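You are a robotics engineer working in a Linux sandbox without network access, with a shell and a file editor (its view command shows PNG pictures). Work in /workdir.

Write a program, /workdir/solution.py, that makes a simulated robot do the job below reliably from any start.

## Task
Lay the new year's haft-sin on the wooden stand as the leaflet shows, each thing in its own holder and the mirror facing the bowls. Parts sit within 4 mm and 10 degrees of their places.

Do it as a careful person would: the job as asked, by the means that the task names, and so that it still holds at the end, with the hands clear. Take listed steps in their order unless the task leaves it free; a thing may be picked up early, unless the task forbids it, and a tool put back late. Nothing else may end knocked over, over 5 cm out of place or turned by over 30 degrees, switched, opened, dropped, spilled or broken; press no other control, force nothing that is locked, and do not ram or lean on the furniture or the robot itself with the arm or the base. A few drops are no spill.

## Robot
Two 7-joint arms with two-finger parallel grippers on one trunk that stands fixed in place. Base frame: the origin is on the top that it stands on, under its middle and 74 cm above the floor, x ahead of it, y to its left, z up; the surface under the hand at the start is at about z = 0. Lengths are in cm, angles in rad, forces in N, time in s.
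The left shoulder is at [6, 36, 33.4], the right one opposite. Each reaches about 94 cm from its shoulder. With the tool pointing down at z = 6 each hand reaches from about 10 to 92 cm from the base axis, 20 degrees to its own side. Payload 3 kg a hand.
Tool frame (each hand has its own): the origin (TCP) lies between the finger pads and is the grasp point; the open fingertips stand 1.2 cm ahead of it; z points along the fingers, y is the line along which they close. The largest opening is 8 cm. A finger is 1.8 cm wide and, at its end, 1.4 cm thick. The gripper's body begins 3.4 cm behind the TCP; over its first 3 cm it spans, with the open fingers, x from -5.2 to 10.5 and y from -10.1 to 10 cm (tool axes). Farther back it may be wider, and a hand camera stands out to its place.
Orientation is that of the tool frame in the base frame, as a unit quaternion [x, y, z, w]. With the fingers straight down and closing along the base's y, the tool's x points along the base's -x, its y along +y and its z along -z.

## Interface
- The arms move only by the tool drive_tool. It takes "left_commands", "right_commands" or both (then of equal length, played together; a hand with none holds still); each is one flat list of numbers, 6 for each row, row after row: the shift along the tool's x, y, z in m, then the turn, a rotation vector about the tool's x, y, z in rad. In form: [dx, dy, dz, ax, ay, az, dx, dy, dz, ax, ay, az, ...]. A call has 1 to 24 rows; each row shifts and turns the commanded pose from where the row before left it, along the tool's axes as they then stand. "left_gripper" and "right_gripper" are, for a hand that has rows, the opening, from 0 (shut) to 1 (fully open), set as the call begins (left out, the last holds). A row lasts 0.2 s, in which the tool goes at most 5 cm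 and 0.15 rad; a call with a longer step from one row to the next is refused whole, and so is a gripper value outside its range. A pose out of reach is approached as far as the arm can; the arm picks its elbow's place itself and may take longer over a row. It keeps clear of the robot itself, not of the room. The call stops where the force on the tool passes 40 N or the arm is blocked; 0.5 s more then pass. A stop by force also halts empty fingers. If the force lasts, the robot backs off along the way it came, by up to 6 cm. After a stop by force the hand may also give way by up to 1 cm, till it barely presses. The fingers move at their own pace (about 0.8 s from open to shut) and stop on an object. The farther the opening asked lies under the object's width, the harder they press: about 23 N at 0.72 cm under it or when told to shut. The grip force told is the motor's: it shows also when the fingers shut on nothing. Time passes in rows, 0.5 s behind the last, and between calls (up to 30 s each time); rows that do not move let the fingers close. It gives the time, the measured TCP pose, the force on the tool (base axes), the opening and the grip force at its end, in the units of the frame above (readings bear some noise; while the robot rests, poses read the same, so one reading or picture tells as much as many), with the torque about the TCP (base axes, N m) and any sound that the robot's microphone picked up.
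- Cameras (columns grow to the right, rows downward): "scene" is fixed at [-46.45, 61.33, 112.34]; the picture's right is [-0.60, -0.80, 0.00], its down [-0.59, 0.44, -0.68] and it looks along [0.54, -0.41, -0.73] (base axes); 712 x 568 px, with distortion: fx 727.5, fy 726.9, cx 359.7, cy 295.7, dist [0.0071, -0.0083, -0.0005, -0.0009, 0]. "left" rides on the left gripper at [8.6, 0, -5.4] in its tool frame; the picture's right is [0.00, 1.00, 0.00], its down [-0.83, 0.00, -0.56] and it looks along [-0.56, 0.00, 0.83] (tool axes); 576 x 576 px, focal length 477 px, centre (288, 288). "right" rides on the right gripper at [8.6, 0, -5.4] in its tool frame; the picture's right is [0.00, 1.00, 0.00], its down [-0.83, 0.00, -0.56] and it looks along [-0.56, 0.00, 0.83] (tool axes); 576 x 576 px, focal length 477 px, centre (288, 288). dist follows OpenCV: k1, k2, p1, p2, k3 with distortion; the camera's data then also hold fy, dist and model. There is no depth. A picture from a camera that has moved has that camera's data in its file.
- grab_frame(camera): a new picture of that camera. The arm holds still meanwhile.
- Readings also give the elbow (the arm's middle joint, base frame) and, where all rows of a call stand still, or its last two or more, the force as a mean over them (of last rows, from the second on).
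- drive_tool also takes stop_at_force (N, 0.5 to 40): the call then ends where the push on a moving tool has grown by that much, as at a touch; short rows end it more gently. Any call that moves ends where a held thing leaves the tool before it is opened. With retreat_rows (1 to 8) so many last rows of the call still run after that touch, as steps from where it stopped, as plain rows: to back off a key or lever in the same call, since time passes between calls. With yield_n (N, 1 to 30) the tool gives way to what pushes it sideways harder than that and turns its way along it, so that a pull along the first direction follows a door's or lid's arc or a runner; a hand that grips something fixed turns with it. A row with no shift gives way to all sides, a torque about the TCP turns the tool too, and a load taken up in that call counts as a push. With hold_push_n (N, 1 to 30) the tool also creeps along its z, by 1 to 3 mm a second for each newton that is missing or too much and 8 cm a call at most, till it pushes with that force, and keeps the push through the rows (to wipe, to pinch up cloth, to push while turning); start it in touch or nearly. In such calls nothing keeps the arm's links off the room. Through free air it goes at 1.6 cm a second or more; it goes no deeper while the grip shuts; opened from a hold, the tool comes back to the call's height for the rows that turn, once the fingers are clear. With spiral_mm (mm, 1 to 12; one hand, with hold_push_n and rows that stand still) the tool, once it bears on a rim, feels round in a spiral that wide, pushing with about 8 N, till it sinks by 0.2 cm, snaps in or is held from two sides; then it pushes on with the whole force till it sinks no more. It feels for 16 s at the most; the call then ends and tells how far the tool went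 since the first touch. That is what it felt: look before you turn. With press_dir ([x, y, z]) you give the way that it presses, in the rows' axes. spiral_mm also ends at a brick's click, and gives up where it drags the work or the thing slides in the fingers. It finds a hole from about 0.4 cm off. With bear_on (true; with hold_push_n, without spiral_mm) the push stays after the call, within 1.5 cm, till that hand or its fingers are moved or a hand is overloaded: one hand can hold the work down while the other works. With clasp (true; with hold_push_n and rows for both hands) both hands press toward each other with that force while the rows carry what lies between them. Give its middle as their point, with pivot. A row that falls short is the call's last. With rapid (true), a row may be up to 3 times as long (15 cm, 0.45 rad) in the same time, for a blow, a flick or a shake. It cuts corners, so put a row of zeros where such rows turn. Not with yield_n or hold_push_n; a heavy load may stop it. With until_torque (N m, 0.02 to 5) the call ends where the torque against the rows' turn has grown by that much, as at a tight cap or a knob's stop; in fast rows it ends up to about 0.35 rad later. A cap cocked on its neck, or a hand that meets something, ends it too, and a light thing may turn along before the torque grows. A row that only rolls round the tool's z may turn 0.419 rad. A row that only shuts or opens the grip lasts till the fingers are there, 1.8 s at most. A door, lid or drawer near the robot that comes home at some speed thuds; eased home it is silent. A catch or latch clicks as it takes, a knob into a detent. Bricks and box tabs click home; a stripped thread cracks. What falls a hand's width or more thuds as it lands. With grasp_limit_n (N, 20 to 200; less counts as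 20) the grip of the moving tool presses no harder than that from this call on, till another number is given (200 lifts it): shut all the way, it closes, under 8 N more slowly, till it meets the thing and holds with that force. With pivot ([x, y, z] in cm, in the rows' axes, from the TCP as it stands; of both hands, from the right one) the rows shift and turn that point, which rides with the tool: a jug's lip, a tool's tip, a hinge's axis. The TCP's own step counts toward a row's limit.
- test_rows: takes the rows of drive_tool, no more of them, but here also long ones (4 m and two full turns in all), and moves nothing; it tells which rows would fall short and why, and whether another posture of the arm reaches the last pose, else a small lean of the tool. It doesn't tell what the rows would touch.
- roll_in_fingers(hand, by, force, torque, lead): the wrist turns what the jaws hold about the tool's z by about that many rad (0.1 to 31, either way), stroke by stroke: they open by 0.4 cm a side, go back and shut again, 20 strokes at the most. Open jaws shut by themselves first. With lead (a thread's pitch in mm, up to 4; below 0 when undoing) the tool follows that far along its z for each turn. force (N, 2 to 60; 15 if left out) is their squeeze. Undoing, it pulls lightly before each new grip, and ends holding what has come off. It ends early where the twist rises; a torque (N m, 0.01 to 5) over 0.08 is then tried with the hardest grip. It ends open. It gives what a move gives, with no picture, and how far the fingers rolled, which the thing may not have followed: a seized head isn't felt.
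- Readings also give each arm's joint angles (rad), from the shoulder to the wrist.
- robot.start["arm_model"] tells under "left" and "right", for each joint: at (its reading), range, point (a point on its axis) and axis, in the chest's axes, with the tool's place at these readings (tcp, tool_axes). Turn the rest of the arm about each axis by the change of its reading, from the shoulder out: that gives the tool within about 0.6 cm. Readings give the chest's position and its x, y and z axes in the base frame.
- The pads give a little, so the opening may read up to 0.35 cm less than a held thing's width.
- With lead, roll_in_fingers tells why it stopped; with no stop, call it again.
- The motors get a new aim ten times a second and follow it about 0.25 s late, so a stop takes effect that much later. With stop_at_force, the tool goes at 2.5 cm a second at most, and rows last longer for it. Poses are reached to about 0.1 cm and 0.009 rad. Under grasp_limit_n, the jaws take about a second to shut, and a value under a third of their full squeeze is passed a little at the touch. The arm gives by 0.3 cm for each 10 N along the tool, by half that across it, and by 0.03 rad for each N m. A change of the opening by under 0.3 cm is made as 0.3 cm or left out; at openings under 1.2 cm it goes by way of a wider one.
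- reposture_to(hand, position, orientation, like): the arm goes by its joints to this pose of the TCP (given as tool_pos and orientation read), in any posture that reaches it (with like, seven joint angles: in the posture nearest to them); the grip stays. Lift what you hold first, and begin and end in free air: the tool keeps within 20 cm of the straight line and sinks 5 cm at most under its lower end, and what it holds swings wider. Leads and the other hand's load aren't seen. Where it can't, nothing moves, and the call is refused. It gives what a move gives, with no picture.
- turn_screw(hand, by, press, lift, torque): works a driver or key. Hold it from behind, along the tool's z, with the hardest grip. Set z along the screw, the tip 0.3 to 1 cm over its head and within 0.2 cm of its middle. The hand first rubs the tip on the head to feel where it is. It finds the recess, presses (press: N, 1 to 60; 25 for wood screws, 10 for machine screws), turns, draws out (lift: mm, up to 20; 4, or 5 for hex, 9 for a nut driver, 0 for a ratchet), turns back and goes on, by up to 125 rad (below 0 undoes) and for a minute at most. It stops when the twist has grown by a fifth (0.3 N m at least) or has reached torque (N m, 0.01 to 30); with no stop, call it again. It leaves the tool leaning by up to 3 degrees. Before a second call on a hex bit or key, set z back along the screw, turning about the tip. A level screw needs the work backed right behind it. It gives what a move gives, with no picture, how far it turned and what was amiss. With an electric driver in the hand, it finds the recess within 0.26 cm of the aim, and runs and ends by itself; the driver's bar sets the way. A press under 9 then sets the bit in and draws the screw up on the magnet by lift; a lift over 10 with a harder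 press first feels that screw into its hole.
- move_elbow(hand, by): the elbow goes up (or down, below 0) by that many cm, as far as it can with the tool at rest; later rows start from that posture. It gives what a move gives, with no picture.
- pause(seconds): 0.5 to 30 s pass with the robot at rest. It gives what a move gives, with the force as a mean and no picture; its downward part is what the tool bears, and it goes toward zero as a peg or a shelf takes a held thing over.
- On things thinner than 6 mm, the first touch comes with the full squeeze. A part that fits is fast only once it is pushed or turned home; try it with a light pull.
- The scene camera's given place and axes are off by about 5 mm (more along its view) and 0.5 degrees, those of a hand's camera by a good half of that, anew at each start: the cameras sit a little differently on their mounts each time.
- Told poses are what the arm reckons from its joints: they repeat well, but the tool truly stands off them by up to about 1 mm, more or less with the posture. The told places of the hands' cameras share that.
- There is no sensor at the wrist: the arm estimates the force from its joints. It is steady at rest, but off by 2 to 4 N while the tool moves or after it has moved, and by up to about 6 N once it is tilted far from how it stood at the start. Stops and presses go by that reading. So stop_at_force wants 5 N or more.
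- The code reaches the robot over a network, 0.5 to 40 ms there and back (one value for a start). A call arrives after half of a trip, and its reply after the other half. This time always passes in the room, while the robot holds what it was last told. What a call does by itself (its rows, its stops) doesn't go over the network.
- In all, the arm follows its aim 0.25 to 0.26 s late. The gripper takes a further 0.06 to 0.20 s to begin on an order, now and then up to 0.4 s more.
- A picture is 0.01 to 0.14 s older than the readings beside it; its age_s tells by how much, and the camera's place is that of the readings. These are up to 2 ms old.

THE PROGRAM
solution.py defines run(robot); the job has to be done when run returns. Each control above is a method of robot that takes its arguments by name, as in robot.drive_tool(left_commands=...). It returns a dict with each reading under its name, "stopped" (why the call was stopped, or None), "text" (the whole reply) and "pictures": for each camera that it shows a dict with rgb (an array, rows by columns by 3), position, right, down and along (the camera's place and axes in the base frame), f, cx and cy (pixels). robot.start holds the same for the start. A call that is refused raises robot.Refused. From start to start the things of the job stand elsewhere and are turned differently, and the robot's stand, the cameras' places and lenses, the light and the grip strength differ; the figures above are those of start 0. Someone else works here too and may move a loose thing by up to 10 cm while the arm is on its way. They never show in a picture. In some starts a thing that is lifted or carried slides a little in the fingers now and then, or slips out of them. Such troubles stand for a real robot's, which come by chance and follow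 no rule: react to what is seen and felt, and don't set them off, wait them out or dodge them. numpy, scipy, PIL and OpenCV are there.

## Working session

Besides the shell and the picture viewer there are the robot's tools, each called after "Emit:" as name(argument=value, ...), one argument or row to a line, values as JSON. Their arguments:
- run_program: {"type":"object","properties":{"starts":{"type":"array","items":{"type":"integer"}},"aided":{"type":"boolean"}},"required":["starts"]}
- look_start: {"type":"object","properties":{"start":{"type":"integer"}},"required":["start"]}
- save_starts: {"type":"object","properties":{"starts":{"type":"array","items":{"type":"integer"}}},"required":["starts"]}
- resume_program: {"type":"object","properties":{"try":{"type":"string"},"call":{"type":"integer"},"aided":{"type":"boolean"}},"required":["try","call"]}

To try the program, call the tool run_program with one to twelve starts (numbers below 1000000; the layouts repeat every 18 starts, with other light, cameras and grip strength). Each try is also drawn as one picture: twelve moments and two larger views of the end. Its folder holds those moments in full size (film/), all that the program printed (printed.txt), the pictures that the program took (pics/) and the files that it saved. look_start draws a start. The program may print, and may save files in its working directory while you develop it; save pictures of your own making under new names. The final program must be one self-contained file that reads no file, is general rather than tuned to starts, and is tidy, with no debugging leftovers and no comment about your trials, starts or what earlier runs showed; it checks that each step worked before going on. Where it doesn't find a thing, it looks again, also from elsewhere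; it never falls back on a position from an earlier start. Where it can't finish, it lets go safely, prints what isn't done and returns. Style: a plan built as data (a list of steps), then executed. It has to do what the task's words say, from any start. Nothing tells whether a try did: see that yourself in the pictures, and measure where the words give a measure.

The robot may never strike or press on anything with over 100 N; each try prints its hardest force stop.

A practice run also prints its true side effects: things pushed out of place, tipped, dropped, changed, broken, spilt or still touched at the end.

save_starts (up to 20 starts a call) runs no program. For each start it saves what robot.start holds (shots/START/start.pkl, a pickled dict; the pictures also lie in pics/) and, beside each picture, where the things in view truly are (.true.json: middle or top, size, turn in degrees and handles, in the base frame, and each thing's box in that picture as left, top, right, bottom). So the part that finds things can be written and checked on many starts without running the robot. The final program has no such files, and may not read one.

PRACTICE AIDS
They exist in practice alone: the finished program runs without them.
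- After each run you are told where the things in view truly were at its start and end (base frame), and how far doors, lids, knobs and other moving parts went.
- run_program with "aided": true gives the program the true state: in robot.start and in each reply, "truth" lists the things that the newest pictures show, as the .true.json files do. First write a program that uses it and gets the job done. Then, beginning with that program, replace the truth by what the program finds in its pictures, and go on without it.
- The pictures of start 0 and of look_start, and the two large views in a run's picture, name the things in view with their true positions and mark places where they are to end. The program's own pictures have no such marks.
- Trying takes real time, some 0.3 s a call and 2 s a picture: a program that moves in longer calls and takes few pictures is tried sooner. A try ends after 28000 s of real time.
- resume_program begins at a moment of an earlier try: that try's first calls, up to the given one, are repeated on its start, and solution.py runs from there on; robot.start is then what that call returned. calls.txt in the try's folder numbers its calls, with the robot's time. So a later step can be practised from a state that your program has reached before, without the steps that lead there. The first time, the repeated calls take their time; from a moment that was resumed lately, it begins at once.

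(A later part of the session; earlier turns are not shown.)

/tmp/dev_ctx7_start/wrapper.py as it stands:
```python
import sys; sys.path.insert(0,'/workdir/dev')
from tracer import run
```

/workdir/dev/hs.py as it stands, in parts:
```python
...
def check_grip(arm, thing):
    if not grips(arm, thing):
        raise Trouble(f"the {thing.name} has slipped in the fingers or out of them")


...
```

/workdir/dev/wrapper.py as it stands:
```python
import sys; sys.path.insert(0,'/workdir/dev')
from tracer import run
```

View /workdir/runs/033_start100/film.png

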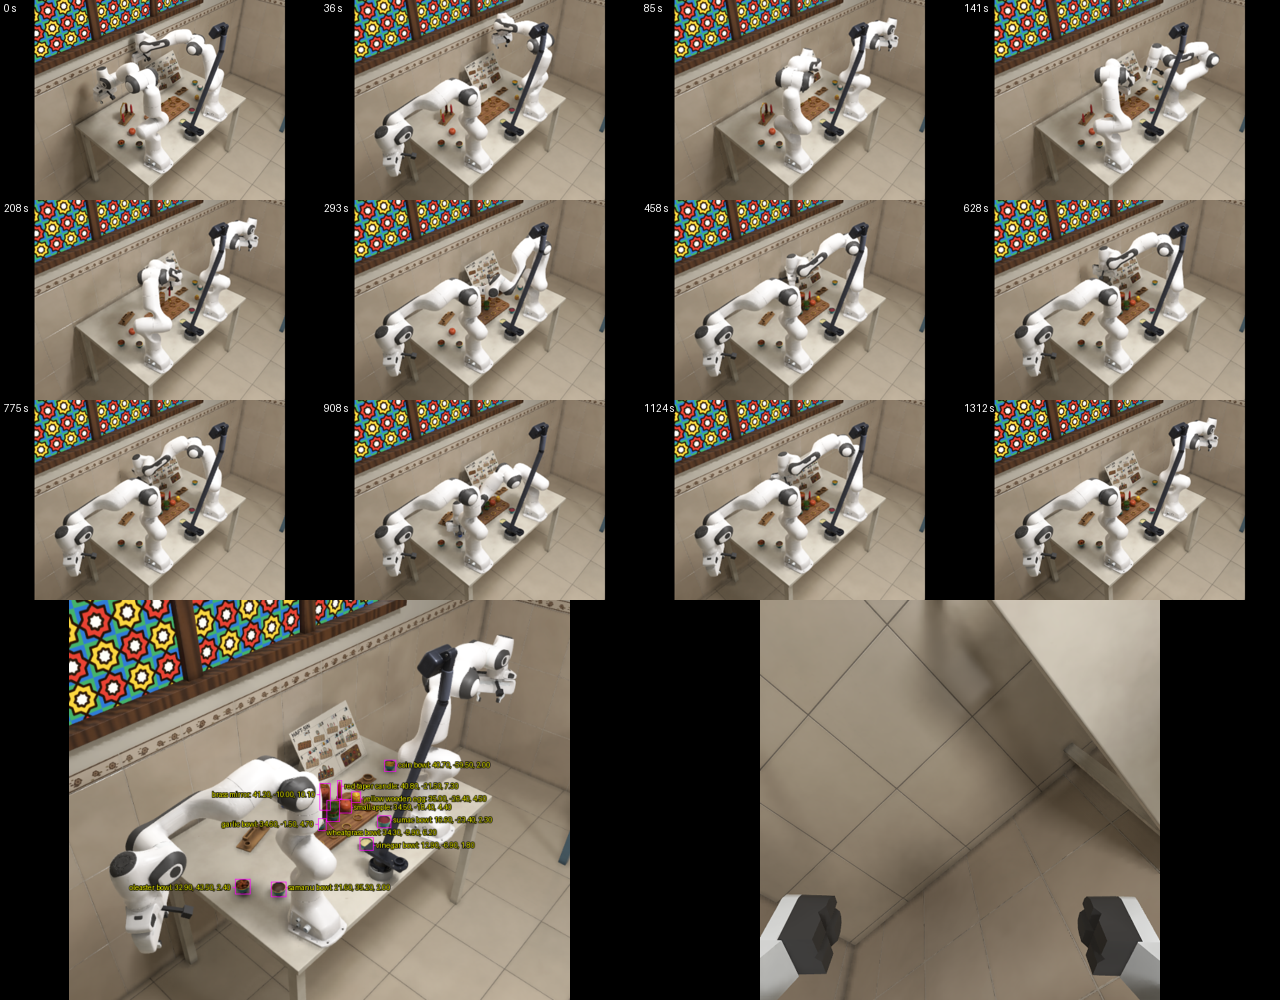

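View /workdir/runs/033_start103/film.png

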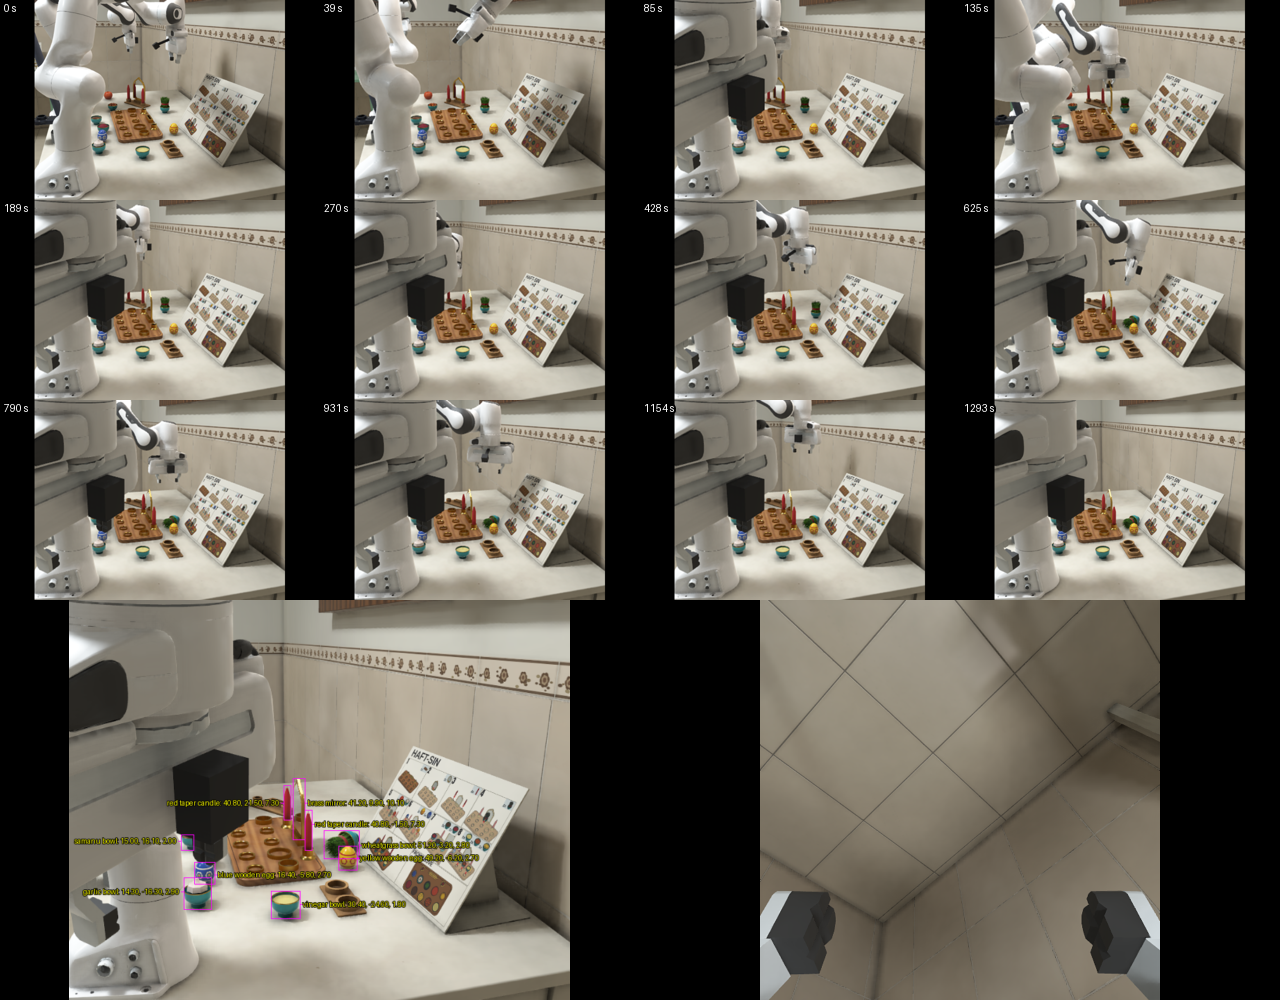

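```bash
cd /workdir && cat dev/sheet.py; cat dev/x_peek.py; ls dev; for s in 100 103; do echo == $s; awk '{printf "%s:%s:%s ", $1, $2, substr($4,1,3)}' runs/033_start$s/calls.txt | cut -c1-200; ls runs/033_start$s/pics | grep png | sed 's/_left.png/L/;s/_right.png/R/' | tr '\n' ' '; echo; done; sed -n '255,345p' runs/033_start100/calls.txt | cut -c1-90 | awk '{$3="";printf "%s | ",$0}'
```

```text
import sys, cv2, numpy as np
# usage: sheet.py out cols scale rot files...
out,cols,scale,rot=sys.argv[1],int(sys.argv[2]),float(sys.argv[3]),int(sys.argv[4])
ims=[]
for f in sys.argv[5:]:
    im=cv2.imread(f)
    if rot: im=im[::-1,::-1].copy()
    im=cv2.resize(im,(int(576*scale),int(576*scale)),interpolation=cv2.INTER_CUBIC if scale>1 else cv2.INTER_AREA)
    cv2.putText(im,f.split('/')[-1][:-4],(4,14),0,0.5,(0,255,255),1)
    ims.append(im)
while len(ims)%cols: ims.append(np.zeros_like(ims[0]))
cv2.imwrite(out,np.vstack([np.hstack(ims[i:i+cols]) for i in range(0,len(ims),cols)]))
import numpy as np, cv2
def run(robot):
    s=robot.start
    print('stopped',str(s.get('stopped'))[:100])
    for side in('left','right'): print(side,s[side+'_tool_pos'],s[side+'_orientation'],s[side+'_joint angles'],s[side+'_ft_force'],s[side+'_wrist_torque'])
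    for c in ('scene','left','right'):
        cv2.imwrite(f'peek_{c}.png',robot.grab_frame(camera=c)['pictures'][c]['rgb'][...,::-1])
__pycache__
a.png
a.txt
b.png
b.txt
ba.py
ba1.npy
ba1.py
ba2.py
ba3.py
bak11
bak9
base.py
build.sh
devlib.py
dump.py
ed.py
fallen.pkl
fallen_fit.pkl
fx.pkl
fx_old.pkl
h1.pkl
h2.pkl
hs.py
hs_old.py
kin.py
lay.pkl
leaf.py
m0.png
m1.png
m2.png
mk_fallen.py
mk_post.py
mk_survey.py
mont.py
o1.txt
o2.txt
p1_shapes.py
p2_arm.py
p3_sight.py
p4_find.py
p5_old.txt
p5_route.py
p6_old.txt
p6_older.txt
p6_scene.py
p7_job.py
post.pkl
rect.py
shapefit.py
sheet.py
sm.sh
sv
t1.py
t_apple.py
t_back.py
t_board.py
t_c2.py
t_c3.py
t_cal.py
t_cal2.py
t_close.py
t_col.py
t_col2.py
t_colstat.py
t_comp.py
t_dbg.py
t_egg.py
t_fall.py
t_false.py
t_find.py
t_fing.py
t_foot.py
t_foot2.py
t_fplan.py
t_fwhy.py
t_g.py
t_garlic.py
t_hand2.py
t_hand3.py
t_inhand.py
t_leaf.py
t_links.py
t_mir.py
t_pad.py
t_park.py
t_plan.py
t_post.py
t_post2.py
t_push.py
t_ref.py
t_rim.py
t_shapes.py
t_show.py
t_slid.py
t_stem.py
t_survey.py
t_touch.py
t_touch2.py
t_w3.py
t_watch.py
t_watch2.py
t_why.py
t_zfit.py
touch.pkl
tracer.py
vis.py
wrapper.py
x_drop.py
x_peek.py
x_spiral.py
== 100
1:1.4:dri 2:2.9:dri 3:5.9:rep 4:8.0:rep 5:10.9:rep 6:13.2:rep 7:16.4:rep 8:18.2:rep 9:19.2:pau 10:19.3:gra 11:21.4:rep 12:22.4:pau 13:22.5:gra 14:25.5:rep 15:26.5:pau 16:26.6:gra 17:28.3:rep 18:29.4:p
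000L 000R 000_scene.png 013L 017L 020L 024L 030R 034R 037R 041R 045R 048R 052R 055R 064L 068L 072L 075L 079L 082L 087L 090L 104R 106L 119L 126L 129L 138L 147L 154L 157L 166L 175L 188R 191R 204L 206R 219R 226R 229R 238R 247R 253R 256R 266R 275R 280R 283R 287R 292R 295R 304R 312R 319R 322R 327R 330R 333R 337R 341R 344R 347R 352R 356R 360R 364R 367R 377L 380L 402R 405R 409R 415R 420R 430L 433L 450L 454L 458L 462L 467L 477R 480R 498R 501R 506R 510R 514R 520R 523R 545L 549L 554L 558L 562L 571R 574R 592R 595R 599R 603R 608R 614R 617R 639L 643L 646L 650L 654L 664R 667R 684R 687R 692R 696R 700R 706R 709R 732L 736L 739L 743L 747L 757R 760R 
== 103
1:1.1:dri 2:2.3:dri 3:4.6:rep 4:7.7:rep 5:8.6:rep 6:11.0:rep 7:13.9:rep 8:15.8:rep 9:16.8:pau 10:16.8:gra 11:18.2:rep 12:19.2:pau 13:19.2:gra 14:22.2:rep 15:23.2:pau 16:23.2:gra 17:25.6:rep 18:26.6:pa
000L 000R 000_scene.png 012L 016L 019L 023L 029R 033R 036R 040R 045R 049R 052R 056R 066L 070L 074L 077L 081L 085L 089L 093L 106R 109L 125L 131L 135L 153L 156L 161L 164L 169L 172L 176L 180L 183L 192L 201L 207L 211L 220L 228L 235L 238L 249L 252L 256L 260L 264L 267L 270L 275L 279L 285L 288L 306L 310L 314L 318L 322L 328L 331L 336L 339L 344L 347L 351L 354L 358L 363L 367L 371L 374L 378L 381L 384L 387L 391L 394L 398L 401L 405L 408L 413L 417L 421L 426L 429L 433L 436L 440L 443L 448L 452L 456L 461L 464L 468L 471L 475L 478L 482L 487L 491L 495L 498L 501L 504L 508L 511L 514L 518L 522L 525L 529L 532L 536L 540L 544L 549L 552L 555L 559L 562L 566L 569L 573L 576L 580L 584L 588L 593L 596L 599L 602L 606L 610L 613L 617L 620L 624L 628L 632L 637L 640L 643L 646L 649L 653L 657L 661L 664L 668L 672L 676L 680L 683L 686L 689L 693L 696L 
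255 395.1  grab_frame | 256 397.4  drive_tool | 257 398.4  pause | 258 398.4  grab_frame | 259 399.3  drive_tool | 260 401.9  drive_tool | 261 403.3  drive_tool | 262 404.6  drive_tool | 263 407.4  drive_tool | 264 408.2  drive_tool | 265 409.2  pause | 266 409.3  grab_frame | 267 410.4  drive_tool | 268 412.0  drive_tool | 269 415.9  drive_tool | 270 416.8  drive_tool | 271 417.7  drive_tool | 272 419.7  drive_tool | 273 420.7  pause | 274 420.8  grab_frame | 275 425.6  drive_tool | 276 427.5  drive_tool | 277 429.5  reposture_to | 278 429.6  test_rows | 279 430.6  pause | 280 430.6  grab_frame | 281 433.0  drive_tool | 282 434.0  pause | 283 434.1  grab_frame | 284 436.1  drive_tool | 285 437.2  drive_tool | 286 439.3  reposture_to | 287 440.3  pause | 288 440.4  grab_frame | 289 443.5  reposture_to | 290 444.5  pause | 291 444.5  grab_frame | 292 449.7  reposture_to | 293 450.7  pause | 294 450.8  grab_frame | 295 457.9  reposture_to | 296 459.0  pause | 297 459.0  grab_frame | 298 462.0  drive_tool | 299 466.7  reposture_to | 300 467.8  pause | 301 467.8  grab_frame | 302 470.9  reposture_to | 303 472.0  pause | 304 472.0  grab_frame | 305 477.2  reposture_to | 306 478.3  pause | 307 478.3  grab_frame | 308 479.4  drive_tool | 309 482.3  reposture_to | 310 483.4  pause | 311 483.4  grab_frame | 312 484.6  drive_tool | 313 489.7  reposture_to | 314 490.8  pause | 315 490.8  grab_frame | 316 498.4  drive_tool | 317 503.5  reposture_to | 318 504.6  pause | 319 504.6  grab_frame | 320 507.9  reposture_to | 321 509.0  pause | 322 509.0  grab_frame | 323 513.5  reposture_to | 324 514.5  pause | 325 514.6  grab_frame | 326 524.3  reposture_to | 327 527.2  reposture_to | 328 529.4  reposture_to | 329 532.6  reposture_to | 330 533.6  reposture_to | 331 535.7  reposture_to | 332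 535.7  test_rows | 333 536.7  pause | 334 536.8  grab_frame | 335 539.1  drive_tool | 336 540.2  pause | 337 540.2  grab_frame | 338 541.2  drive_tool | 339 543.9  drive_tool | 340 545.7  drive_tool | 341 547.9  drive_tool | 342 550.6  drive_tool | 343 551.8  drive_tool | 344 555.9  drive_tool | 345 559.5  drive_tool | 
```

```bash
cd /workdir && P=runs/033_start100/pics && python dev/sheet.py dev/a.png 6 0.4 1 $P/322_right.png $P/327_right.png $P/330_right.png $P/333_right.png $P/337_right.png $P/341_right.png $P/344_right.png $P/347_right.png $P/352_right.png $P/356_right.png $P/360_right.png $P/364_right.png $P/367_right.png $P/377_left.png $P/380_left.png $P/402_right.png $P/405_right.png $P/409_right.png $P/415_right.png $P/420_right.png $P/430_left.png $P/433_left.png $P/450_left.png $P/477_right.png && P=runs/033_start103/pics && python dev/sheet.py dev/b.png 6 0.4 1 $P/{235,238,249,252,256,260,264,267,270,275,279,285,288,306,310,314,318,322,328,331,336,339,344,347}_left.png
```

```text
(no output)
```

View /workdir/dev/a.png

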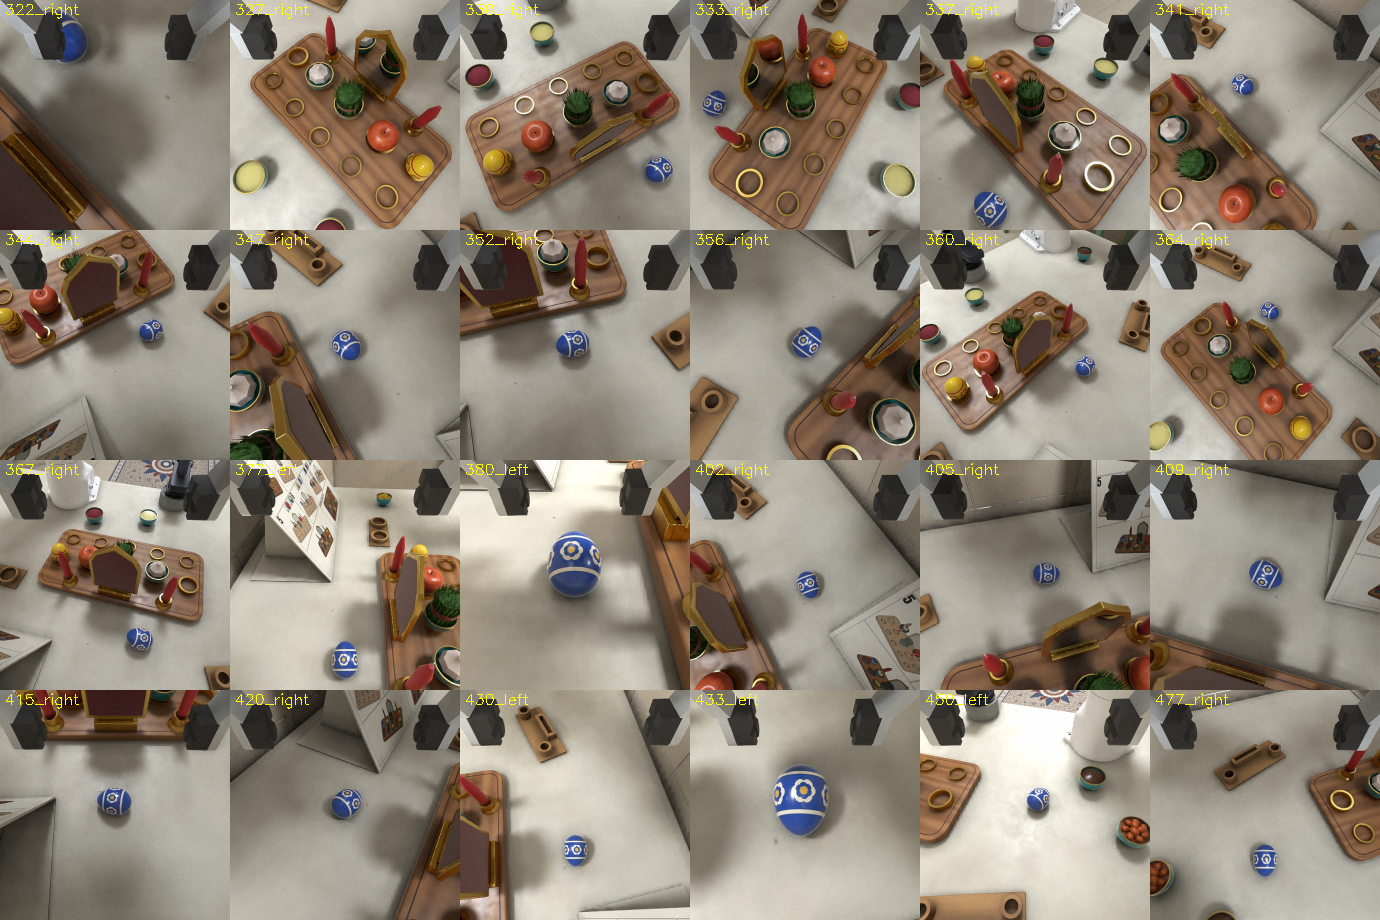

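View /workdir/dev/b.png

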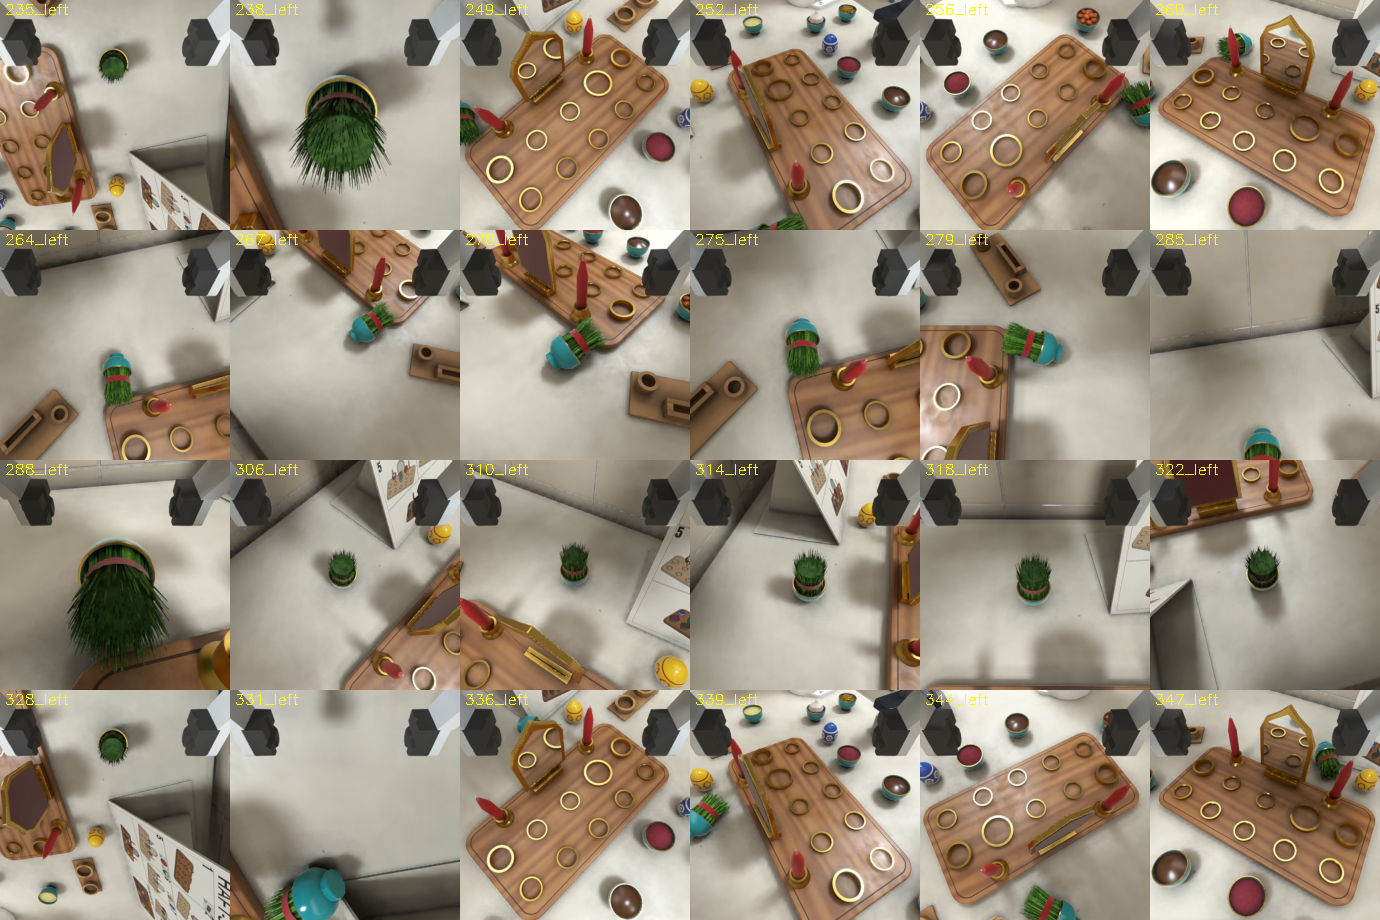

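```bash
cd /workdir && cp dev/wrapper.py solution.py && mkdir -p dev/bak12 && cp dev/p?_*.py dev/hs.py dev/bak12/ && P=runs/033_start100/pics && python dev/sheet.py dev/a.png 4 0.6 1 $P/319_right.png $P/322_right.png $P/450_left.png $P/454_left.png $P/458_left.png $P/462_left.png $P/467_left.png $P/480_right.png; for f in 319_right 322_right; do cat $P/$f.json | tr -d '\n ' | cut -c1-300; echo; done; P=runs/033_start103/pics; for f in 328_left 331_left; do cat $P/$f.json | tr -d '\n ' | cut -c1-300; echo; done
```

```text
{"position":[47.06,-12.25,38.57],"right":[-0.6965,0.7176,-0.0009],"down":[0.7056,0.6852,0.181],"along":[0.1305,0.1254,-0.9835],"f":477.4,"cx":288.0,"cy":288.0,"age_s":0.031}

{"position":[46.94,-12.17,17.13],"right":[-0.6955,0.7185,-0.0003],"down":[0.7073,0.6847,0.1759],"along":[0.1266,0.1221,-0.9844],"f":477.4,"cx":288.0,"cy":288.0,"age_s":0.038}

{"position":[58.41,21.3,40.17],"right":[-0.9844,0.1759,-0.0028],"down":[0.157,0.8717,-0.4643],"along":[-0.0792,-0.4576,-0.8857],"f":477.4,"cx":288.0,"cy":288.0,"age_s":0.03}

{"position":[58.43,21.29,16.45],"right":[-0.9858,0.1673,0.0071],"down":[0.1442,0.8696,-0.4722],"along":[-0.0852,-0.4646,-0.8815],"f":477.4,"cx":288.0,"cy":288.0,"age_s":0.023}
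```

View /workdir/dev/a.png

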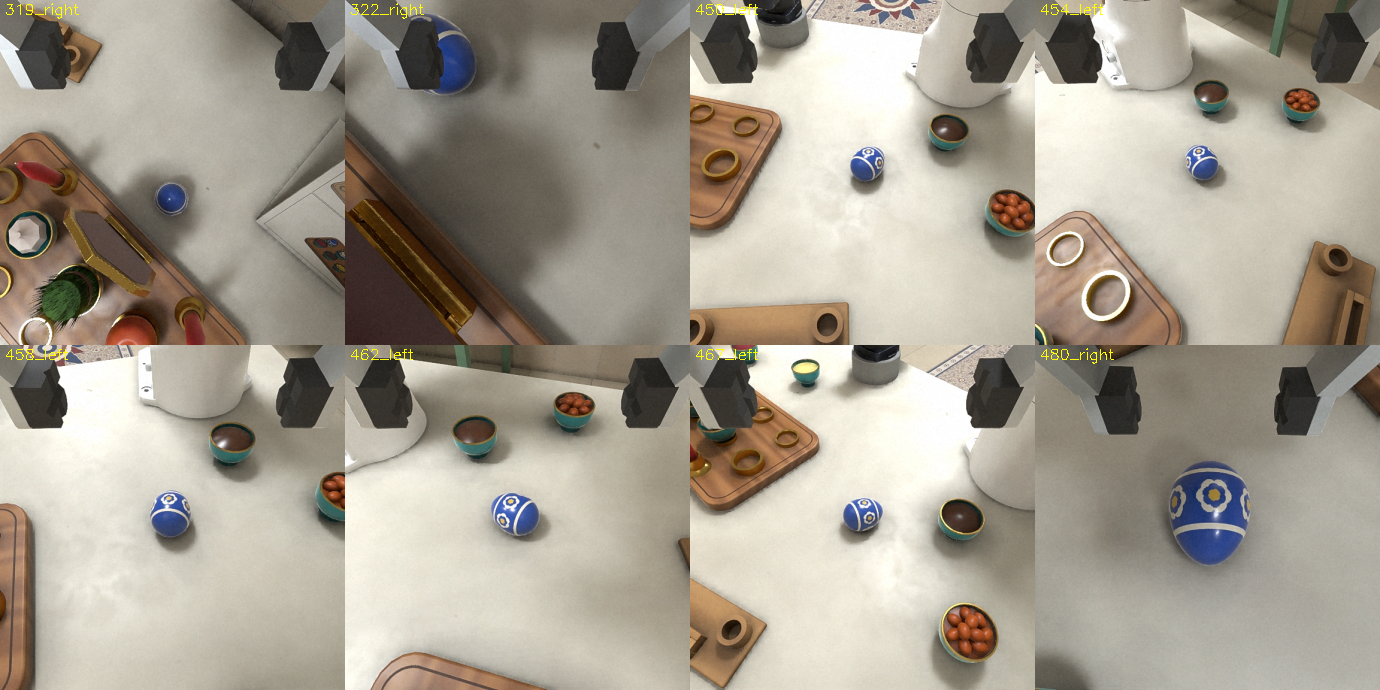

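Emit:
run_program(
  starts=[100,103],
  aided=true,
)

```text
start 100: the program ran to its end; ended at 1544 s after 692 calls; force stops 0; side effects: none; picture: runs/034_start100/film.png
truly, at the start (base frame, cm): sumac bowl middle [16.6, -23.4, 2.3], turned -80.0 degrees; samanu bowl middle [21.6, 35.2, 2.0], turned 59.0 degrees; coin bowl middle [40.7, -59.5, 2.0], turned 96.0 degrees; oleaster bowl middle [32.9, 43.5, 2.4], turned -33.0 degrees; vinegar bowl middle [12.9, -6.9, 1.8], turned -101.0 degrees; garlic bowl middle [31.9, -56.2, 2.9], turned 3.0 degrees; small apple middle [35.9, 29.4, 2.6], turned 115.0 degrees; brass mirror middle [54.3, 20.9, 9.1], turned -73.0 degrees; red taper candle middle [49.6, 26.3, 6.3], turned -73.0 degrees; red taper candle middle [53.4, 13.9, 6.3], turned -73.0 degrees; yellow wooden egg middle [24.7, -41.4, 2.7], turned -8.0 degrees; candle holder middle [52.6, 20.4, 1.4], turned -73.0 degrees; leaflet middle [65.6, -40.6, 13.3], turned -87.0 degrees
truly, at the end (base frame, cm): sumac bowl middle [16.6, -23.4, 2.3], turned -80.0 degrees; samanu bowl middle [21.6, 35.2, 2.0], turned 59.0 degrees; coin bowl middle [40.7, -59.5, 2.0], turned 96.0 degrees; oleaster bowl middle [32.9, 43.5, 2.4], turned -33.0 degrees; vinegar bowl middle [12.9, -6.9, 1.8], turned -101.0 degrees; garlic bowl middle [34.6, -1.5, 4.7], turned -150.0 degrees; wheatgrass bowl middle [34.3, -10.0, 6.2], turned 166.0 degrees; small apple middle [34.5, -18.4, 4.4], turned 111.0 degrees; brass mirror middle [41.2, -10.0, 10.1], turned -90.0 degrees; red taper candle middle [40.8, -21.5, 7.3], turned -133.0 degrees; blue wooden egg middle [47.4, -17.8, 1.9], turned 9.0 degrees; red taper candle middle [40.8, 1.5, 7.3], turned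 -93.0 degrees; yellow wooden egg middle [35.0, -26.4, 4.5], turned -49.0 degrees
Stopped: the blue egg does not come to sit in the left cup.
Not done: step 6, the blue egg into the left cup.
Not done: step 7, the samanu into the second front ring.
Not done: step 7, the sumac into the first front ring.
Not done: step 8, the vinegar into the fifth front ring.
Not done: step 8, the oleaster into the fourth front ring.
Not done: step 8, the coins into the third front ring.

start 103: the program ran to its end; ended at 768 s after 481 calls; force stops 0; side effects: none; picture: runs/034_start103/film.png
truly, at the start (base frame, cm): sumac bowl middle [17.5, 3.5, 2.3], turned 65.0 degrees; samanu bowl middle [15.0, 16.1, 2.0], turned -126.0 degrees; oleaster bowl middle [25.3, 35.5, 2.4], turned -94.0 degrees; vinegar bowl middle [30.4, -24.6, 1.8], turned 15.0 degrees; garlic bowl middle [14.3, -16.3, 2.9], turned 106.0 degrees; wheatgrass bowl middle [53.9, 24.9, 4.4], turned -15.0 degrees; small apple middle [25.0, 60.0, 2.6], turned -156.0 degrees; brass mirror middle [42.9, 44.9, 9.1], turned -58.0 degrees; red taper candle middle [36.9, 48.7, 6.3], turned -58.0 degrees; blue wooden egg middle [16.4, -5.8, 2.7], turned 112.0 degrees; red taper candle middle [43.8, 37.8, 6.3], turned -58.0 degrees; yellow wooden egg middle [49.2, -6.2, 2.7], turned 167.0 degrees; candle holder middle [41.3, 43.9, 1.4], turned -58.0 degrees; leaflet middle [65.0, -17.9, 13.3], turned -86.0 degrees; wooden stand middle [33.2, 10.0, 2.1], turned -90.0 degrees; egg rest middle [43.0, -21.5, 1.0], turned -90.0 degrees
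truly, at the end (base frame, cm): sumac bowl middle [27.5, 25.9, 4.1], turned 46.0 degrees; samanu bowl middle [26.8, 18.0, 3.8], turned -89.0 degrees; coin bowl middle [26.4, 10.0, 3.8], turned 105.0 degrees; oleaster bowl middle [26.9, 2.0, 4.2], turned 79.0 degrees; vinegar bowl middle [27.5, -5.9, 3.6], turned 19.0 degrees; garlic bowl middle [34.6, 18.6, 4.7], turned -109.0 degrees; wheatgrass bowl middle [34.2, 10.1, 6.2], turned 120.0 degrees; small apple middle [34.6, 1.4, 4.4], turned 20.0 degrees; brass mirror middle [41.2, 9.9, 10.1], turned -90.0 degrees; red taper candle middle [40.8, -1.5, 7.3], turned -130.0 degrees; blue wooden egg middle [35.1, 26.4, 4.5], turned 161.0 degrees; red taper candle middle [40.8, 21.5, 7.3], turned -81.0 degrees; yellow wooden egg middle [35.0, -6.6, 4.5], turned 75.0 degrees
```

```bash
cd /workdir; awk '/LAY blue egg/{f=1} f' runs/034_start100/trace.txt | grep -v "stand a" | grep -v -E "sits True|sits (mirror|candle|wheat|apple|garlic|yellow)" | cut -c1-210 | head -70
```

```text
LAY blue egg left cup t 425.6 call 274
  route blue egg ('right', array([ 49.38,  -9.95,  19.17,  44.  , -24.  ]), array([ 35.07,   6.75,  19.17,  68.  , -24.  ]), np.float64(7.8), 2.6, 0.0) cpu 37
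   v[52] pick blue egg q0.00 a0.00 change [0. 0. 0. 0. 0. 0.] tilt 0.0 err [1.74 7.69 1.4 ] truetilt 99
  TROUBLE the blue egg is not under the hand t 437.5 call 283
LAY inspect t 437.5 call 283
  SEARCH ('blue egg',) [ 49.14 -10.11   2.  ]
  FOUND [ 47.43 -17.72   2.01] tilt 99 az 92 q1.00 a0.78 err [0.03 0.08 1.29] truetilt 99 v 61
LAY blue egg left cup t 521.3 call 325
  MAKE WAY
  TROUBLE no arm can bring the blue egg to its place t 521.3 call 325
LAY inspect t 521.3 call 325
  SEARCH ('blue egg',) [ 47.43 -17.72   2.  ]
  FOUND [ 47.43 -17.71   1.99] tilt 99 az 92 q1.00 a0.80 err [0.03 0.09 1.27] truetilt 99 v 73
LAY blue egg left cup t 633.1 call 365
  MAKE WAY
  TROUBLE no arm can bring the blue egg to its place t 633.1 call 365
LAY inspect t 633.1 call 365
  SEARCH ('blue egg',) [ 47.43 -17.71   2.  ]
  FOUND [ 47.46 -17.71   1.97] tilt 99 az 92 q1.00 a0.84 err [0.06 0.09 1.25] truetilt 99 v 85
LAY blue egg left cup t 748.0 call 405
  MAKE WAY
  TROUBLE no arm can bring the blue egg to its place t 748.0 call 405
LAY inspect t 748.0 call 405
  SEARCH ('blue egg',) [ 47.46 -17.71   2.  ]
  FOUND [ 47.45 -17.72   1.97] tilt 99 az 92 q1.00 a0.78 err [0.05 0.08 1.24] truetilt 99 v 97
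LAY blue egg left cup t 858.7 call 446
  MAKE WAY
  TROUBLE no arm can bring the blue egg to its place t 858.7 call 446
LAY inspect t 858.7 call 446
  SEARCH ('blue egg',) [ 47.45 -17.72   2.  ]
  FOUND [ 47.45 -17.71   1.96] tilt 99 az 92 q1.00 a0.77 err [0.05 0.09 1.24] truetilt 99 v 109
LAY blue egg left cup t 972.9 call 486
  MAKE WAY
  TROUBLE no arm can bring the blue egg to its place t 972.9 call 486
LAY inspect t 972.9 call 486
  SEARCH ('blue egg',) [ 47.45 -17.71   2.  ]
  FOUND [ 47.45 -17.71   1.97] tilt 99 az 93 q1.00 a0.77 err [0.05 0.09 1.25] truetilt 99 v 121
LAY blue egg left cup t 1088.0 call 526
  MAKE WAY
  TROUBLE no arm can bring the blue egg to its place t 1088.0 call 526
LAY inspect t 1088.0 call 526
  SEARCH ('blue egg',) [ 47.45 -17.71   2.  ]
  FOUND [ 47.44 -17.72   1.99] tilt 99 az 92 q1.00 a0.80 err [0.04 0.08 1.26] truetilt 99 v 133
LAY blue egg left cup t 1203.2 call 566
  MAKE WAY
  TROUBLE no arm can bring the blue egg to its place t 1203.2 call 566
LAY inspect t 1203.2 call 566
  SEARCH ('blue egg',) [ 47.44 -17.72   2.  ]
  FOUND [ 47.44 -17.72   2.  ] tilt 99 az 92 q1.00 a0.80 err [0.04 0.08 1.28] truetilt 99 v 145
LAY blue egg left cup t 1311.5 call 607
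  MAKE WAY
  TROUBLE no arm can bring the blue egg to its place t 1311.5 call 607
LAY inspect t 1311.5 call 607
  SEARCH ('blue egg',) [ 47.44 -17.72   2.  ]
  FOUND [ 47.46 -17.71   1.95] tilt 99 az 92 q1.00 a0.81 err [0.06 0.09 1.23] truetilt 99 v 157
LAY blue egg left cup t 1423.7 call 647
  MAKE WAY
  TROUBLE no arm can bring the blue egg to its place t 1423.7 call 647
LAY inspect t 1423.7 call 647
  SEARCH ('blue egg',) [ 47.46 -17.71   2.  ]
  FOUND [ 47.44 -17.72   1.98] tilt 99 az 92 q1.00 a0.77 err [0.04 0.08 1.26] truetilt 99 v 169
  TROUBLE DEADEND the blue egg does not come to sit in the left cup
VERDICT BAD [33.2, -10.0, 2.1] blue egg [ 12.4 -24.3  -3.2] tilt 99 samanu [-5.2 37.2 -1.8] tilt 0 sumac [-10.9 -29.4  -1.8] tilt 0 vinegar [-14.6  19.1  -1.8] tilt 0 oleaster [ 6.1 61.5 -1.8] tilt 0 coins [ 14
END t 1544.2 cpu 510 views 173 MB 431
```

```bash
cd /workdir && for d in runs/02[57]_* runs/03[0124]_*; do [ -f $d/trace.txt ] || continue; awk -v d=$(basename $d) '/^LAY/ && !/inspect/ {n=$2 ($3=="egg"?" egg":"")} /TROUBLE/ && !/refused/ {t=$0; sub(/ t [0-9].*/,"",t); sub(/ *TROUBLE /,"",t); out=out " | " substr(t,1,48)} /FOUND/ {s=$0; match(s,/tilt [0-9]+/); out=out " F" substr(s,RSTART+5,RLENGTH-5)} /MAKE WAY/ {out=out " MW"} END{ if(out!="") print d, substr(out,1,420)}' $d/trace.txt; done | sed 's/has slipped in the fingers or out of them/SLIP/g;s/has slipped in the fingers or[a-z ]*/SLIP/g; s/the //g'
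```

```text
025_start13  | garlic is not where it was seen F0 F34
025_start14  | samanu is not under hand F0
025_start15  | right hand did not arrive: stopped in row 4  F0 | garlic is not under hand F0 F143 MW | no arm can bring garlic to its place | DEADEND garlic was not found
025_start8  | left hand did not arrive: stopped in row 5 ( F0 F32 F19 | left hand did not arrive: stopped in row 6 ( F79 F3 | mirror is not under hand F2 MW | no arm can bring garlic to its place F33 | garlic is not under hand F33 | garlic is not under hand F89 MW | garlic is not under hand F75 MW | no arm can bring garlic to its place F75 MW | no arm can bring garlic to its p
025_start9  MW | blue egg is not under hand F72 MW F0
027_start1  MW | right hand did not arrive: stopped in row 8  F60 MW F0 MW
027_start13  MW
027_start15  F0 MW
027_start16  | left hand did not arrive: stopped in row 6 ( F0 | left hand did not arrive: stopped in row 6 ( | sumac is not under hand F0
027_start17  MW | vinegar is not where it was seen F0 MW | vinegar is not where it was seen F0 MW | vinegar is not where it was seen F0 MW | vinegar is not where it was seen F0 MW | vinegar is not where it was seen F0 MW | vinegar is not where it was seen F0 MW | vinegar is not where it was seen F0 MW | vinegar is not where it was seen F0 MW | vinegar is not where it was seen F0 MW | vineg
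027_start8  MW F0 MW MW
030_start38  | wheatgrass SLIPMW | yellow egg is not under hand F99 MW F35 MW F0 | left hand did not arrive: stopped in row 5 ( F178 MW F59 MW F0
030_start39  | wheatgrass SLIPMW
030_start46  | samanu is not under hand F0
030_start47  | candle SLIPMW | right hand did not arrive: stopped in row 6  F0 MW MW
031_start36  | left hand did not arrive: stopped in row 6 ( F138 MW F60 MW F0 | sumac is not under hand F0 | left hand did not arrive: stopped in row 6 ( F175 MW F59 MW F0 MW
031_start40  | left hand did not arrive: stopped in row 5 ( F98 MW F0 | sumac is not under hand F0
031_start45  | candle SLIP
031_start48  | left hand did not arrive: stopped in row 5 ( F0
032_start50  | left hand did not arrive: stopped in row 5 ( F59 MW F0
032_start54  | samanu is not under hand F0 MW
032_start55  MW
034_start100  | blue egg is not under hand F99 MW | no arm can bring blue egg to its place F99 MW | no arm can bring blue egg to its place F99 MW | no arm can bring blue egg to its place F99 MW | no arm can bring blue egg to its place F99 MW | no arm can bring blue egg to its place F99 MW | no arm can bring blue egg to its place F99 MW | no arm can bring blue egg to its place F99 MW | no arm ca
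```

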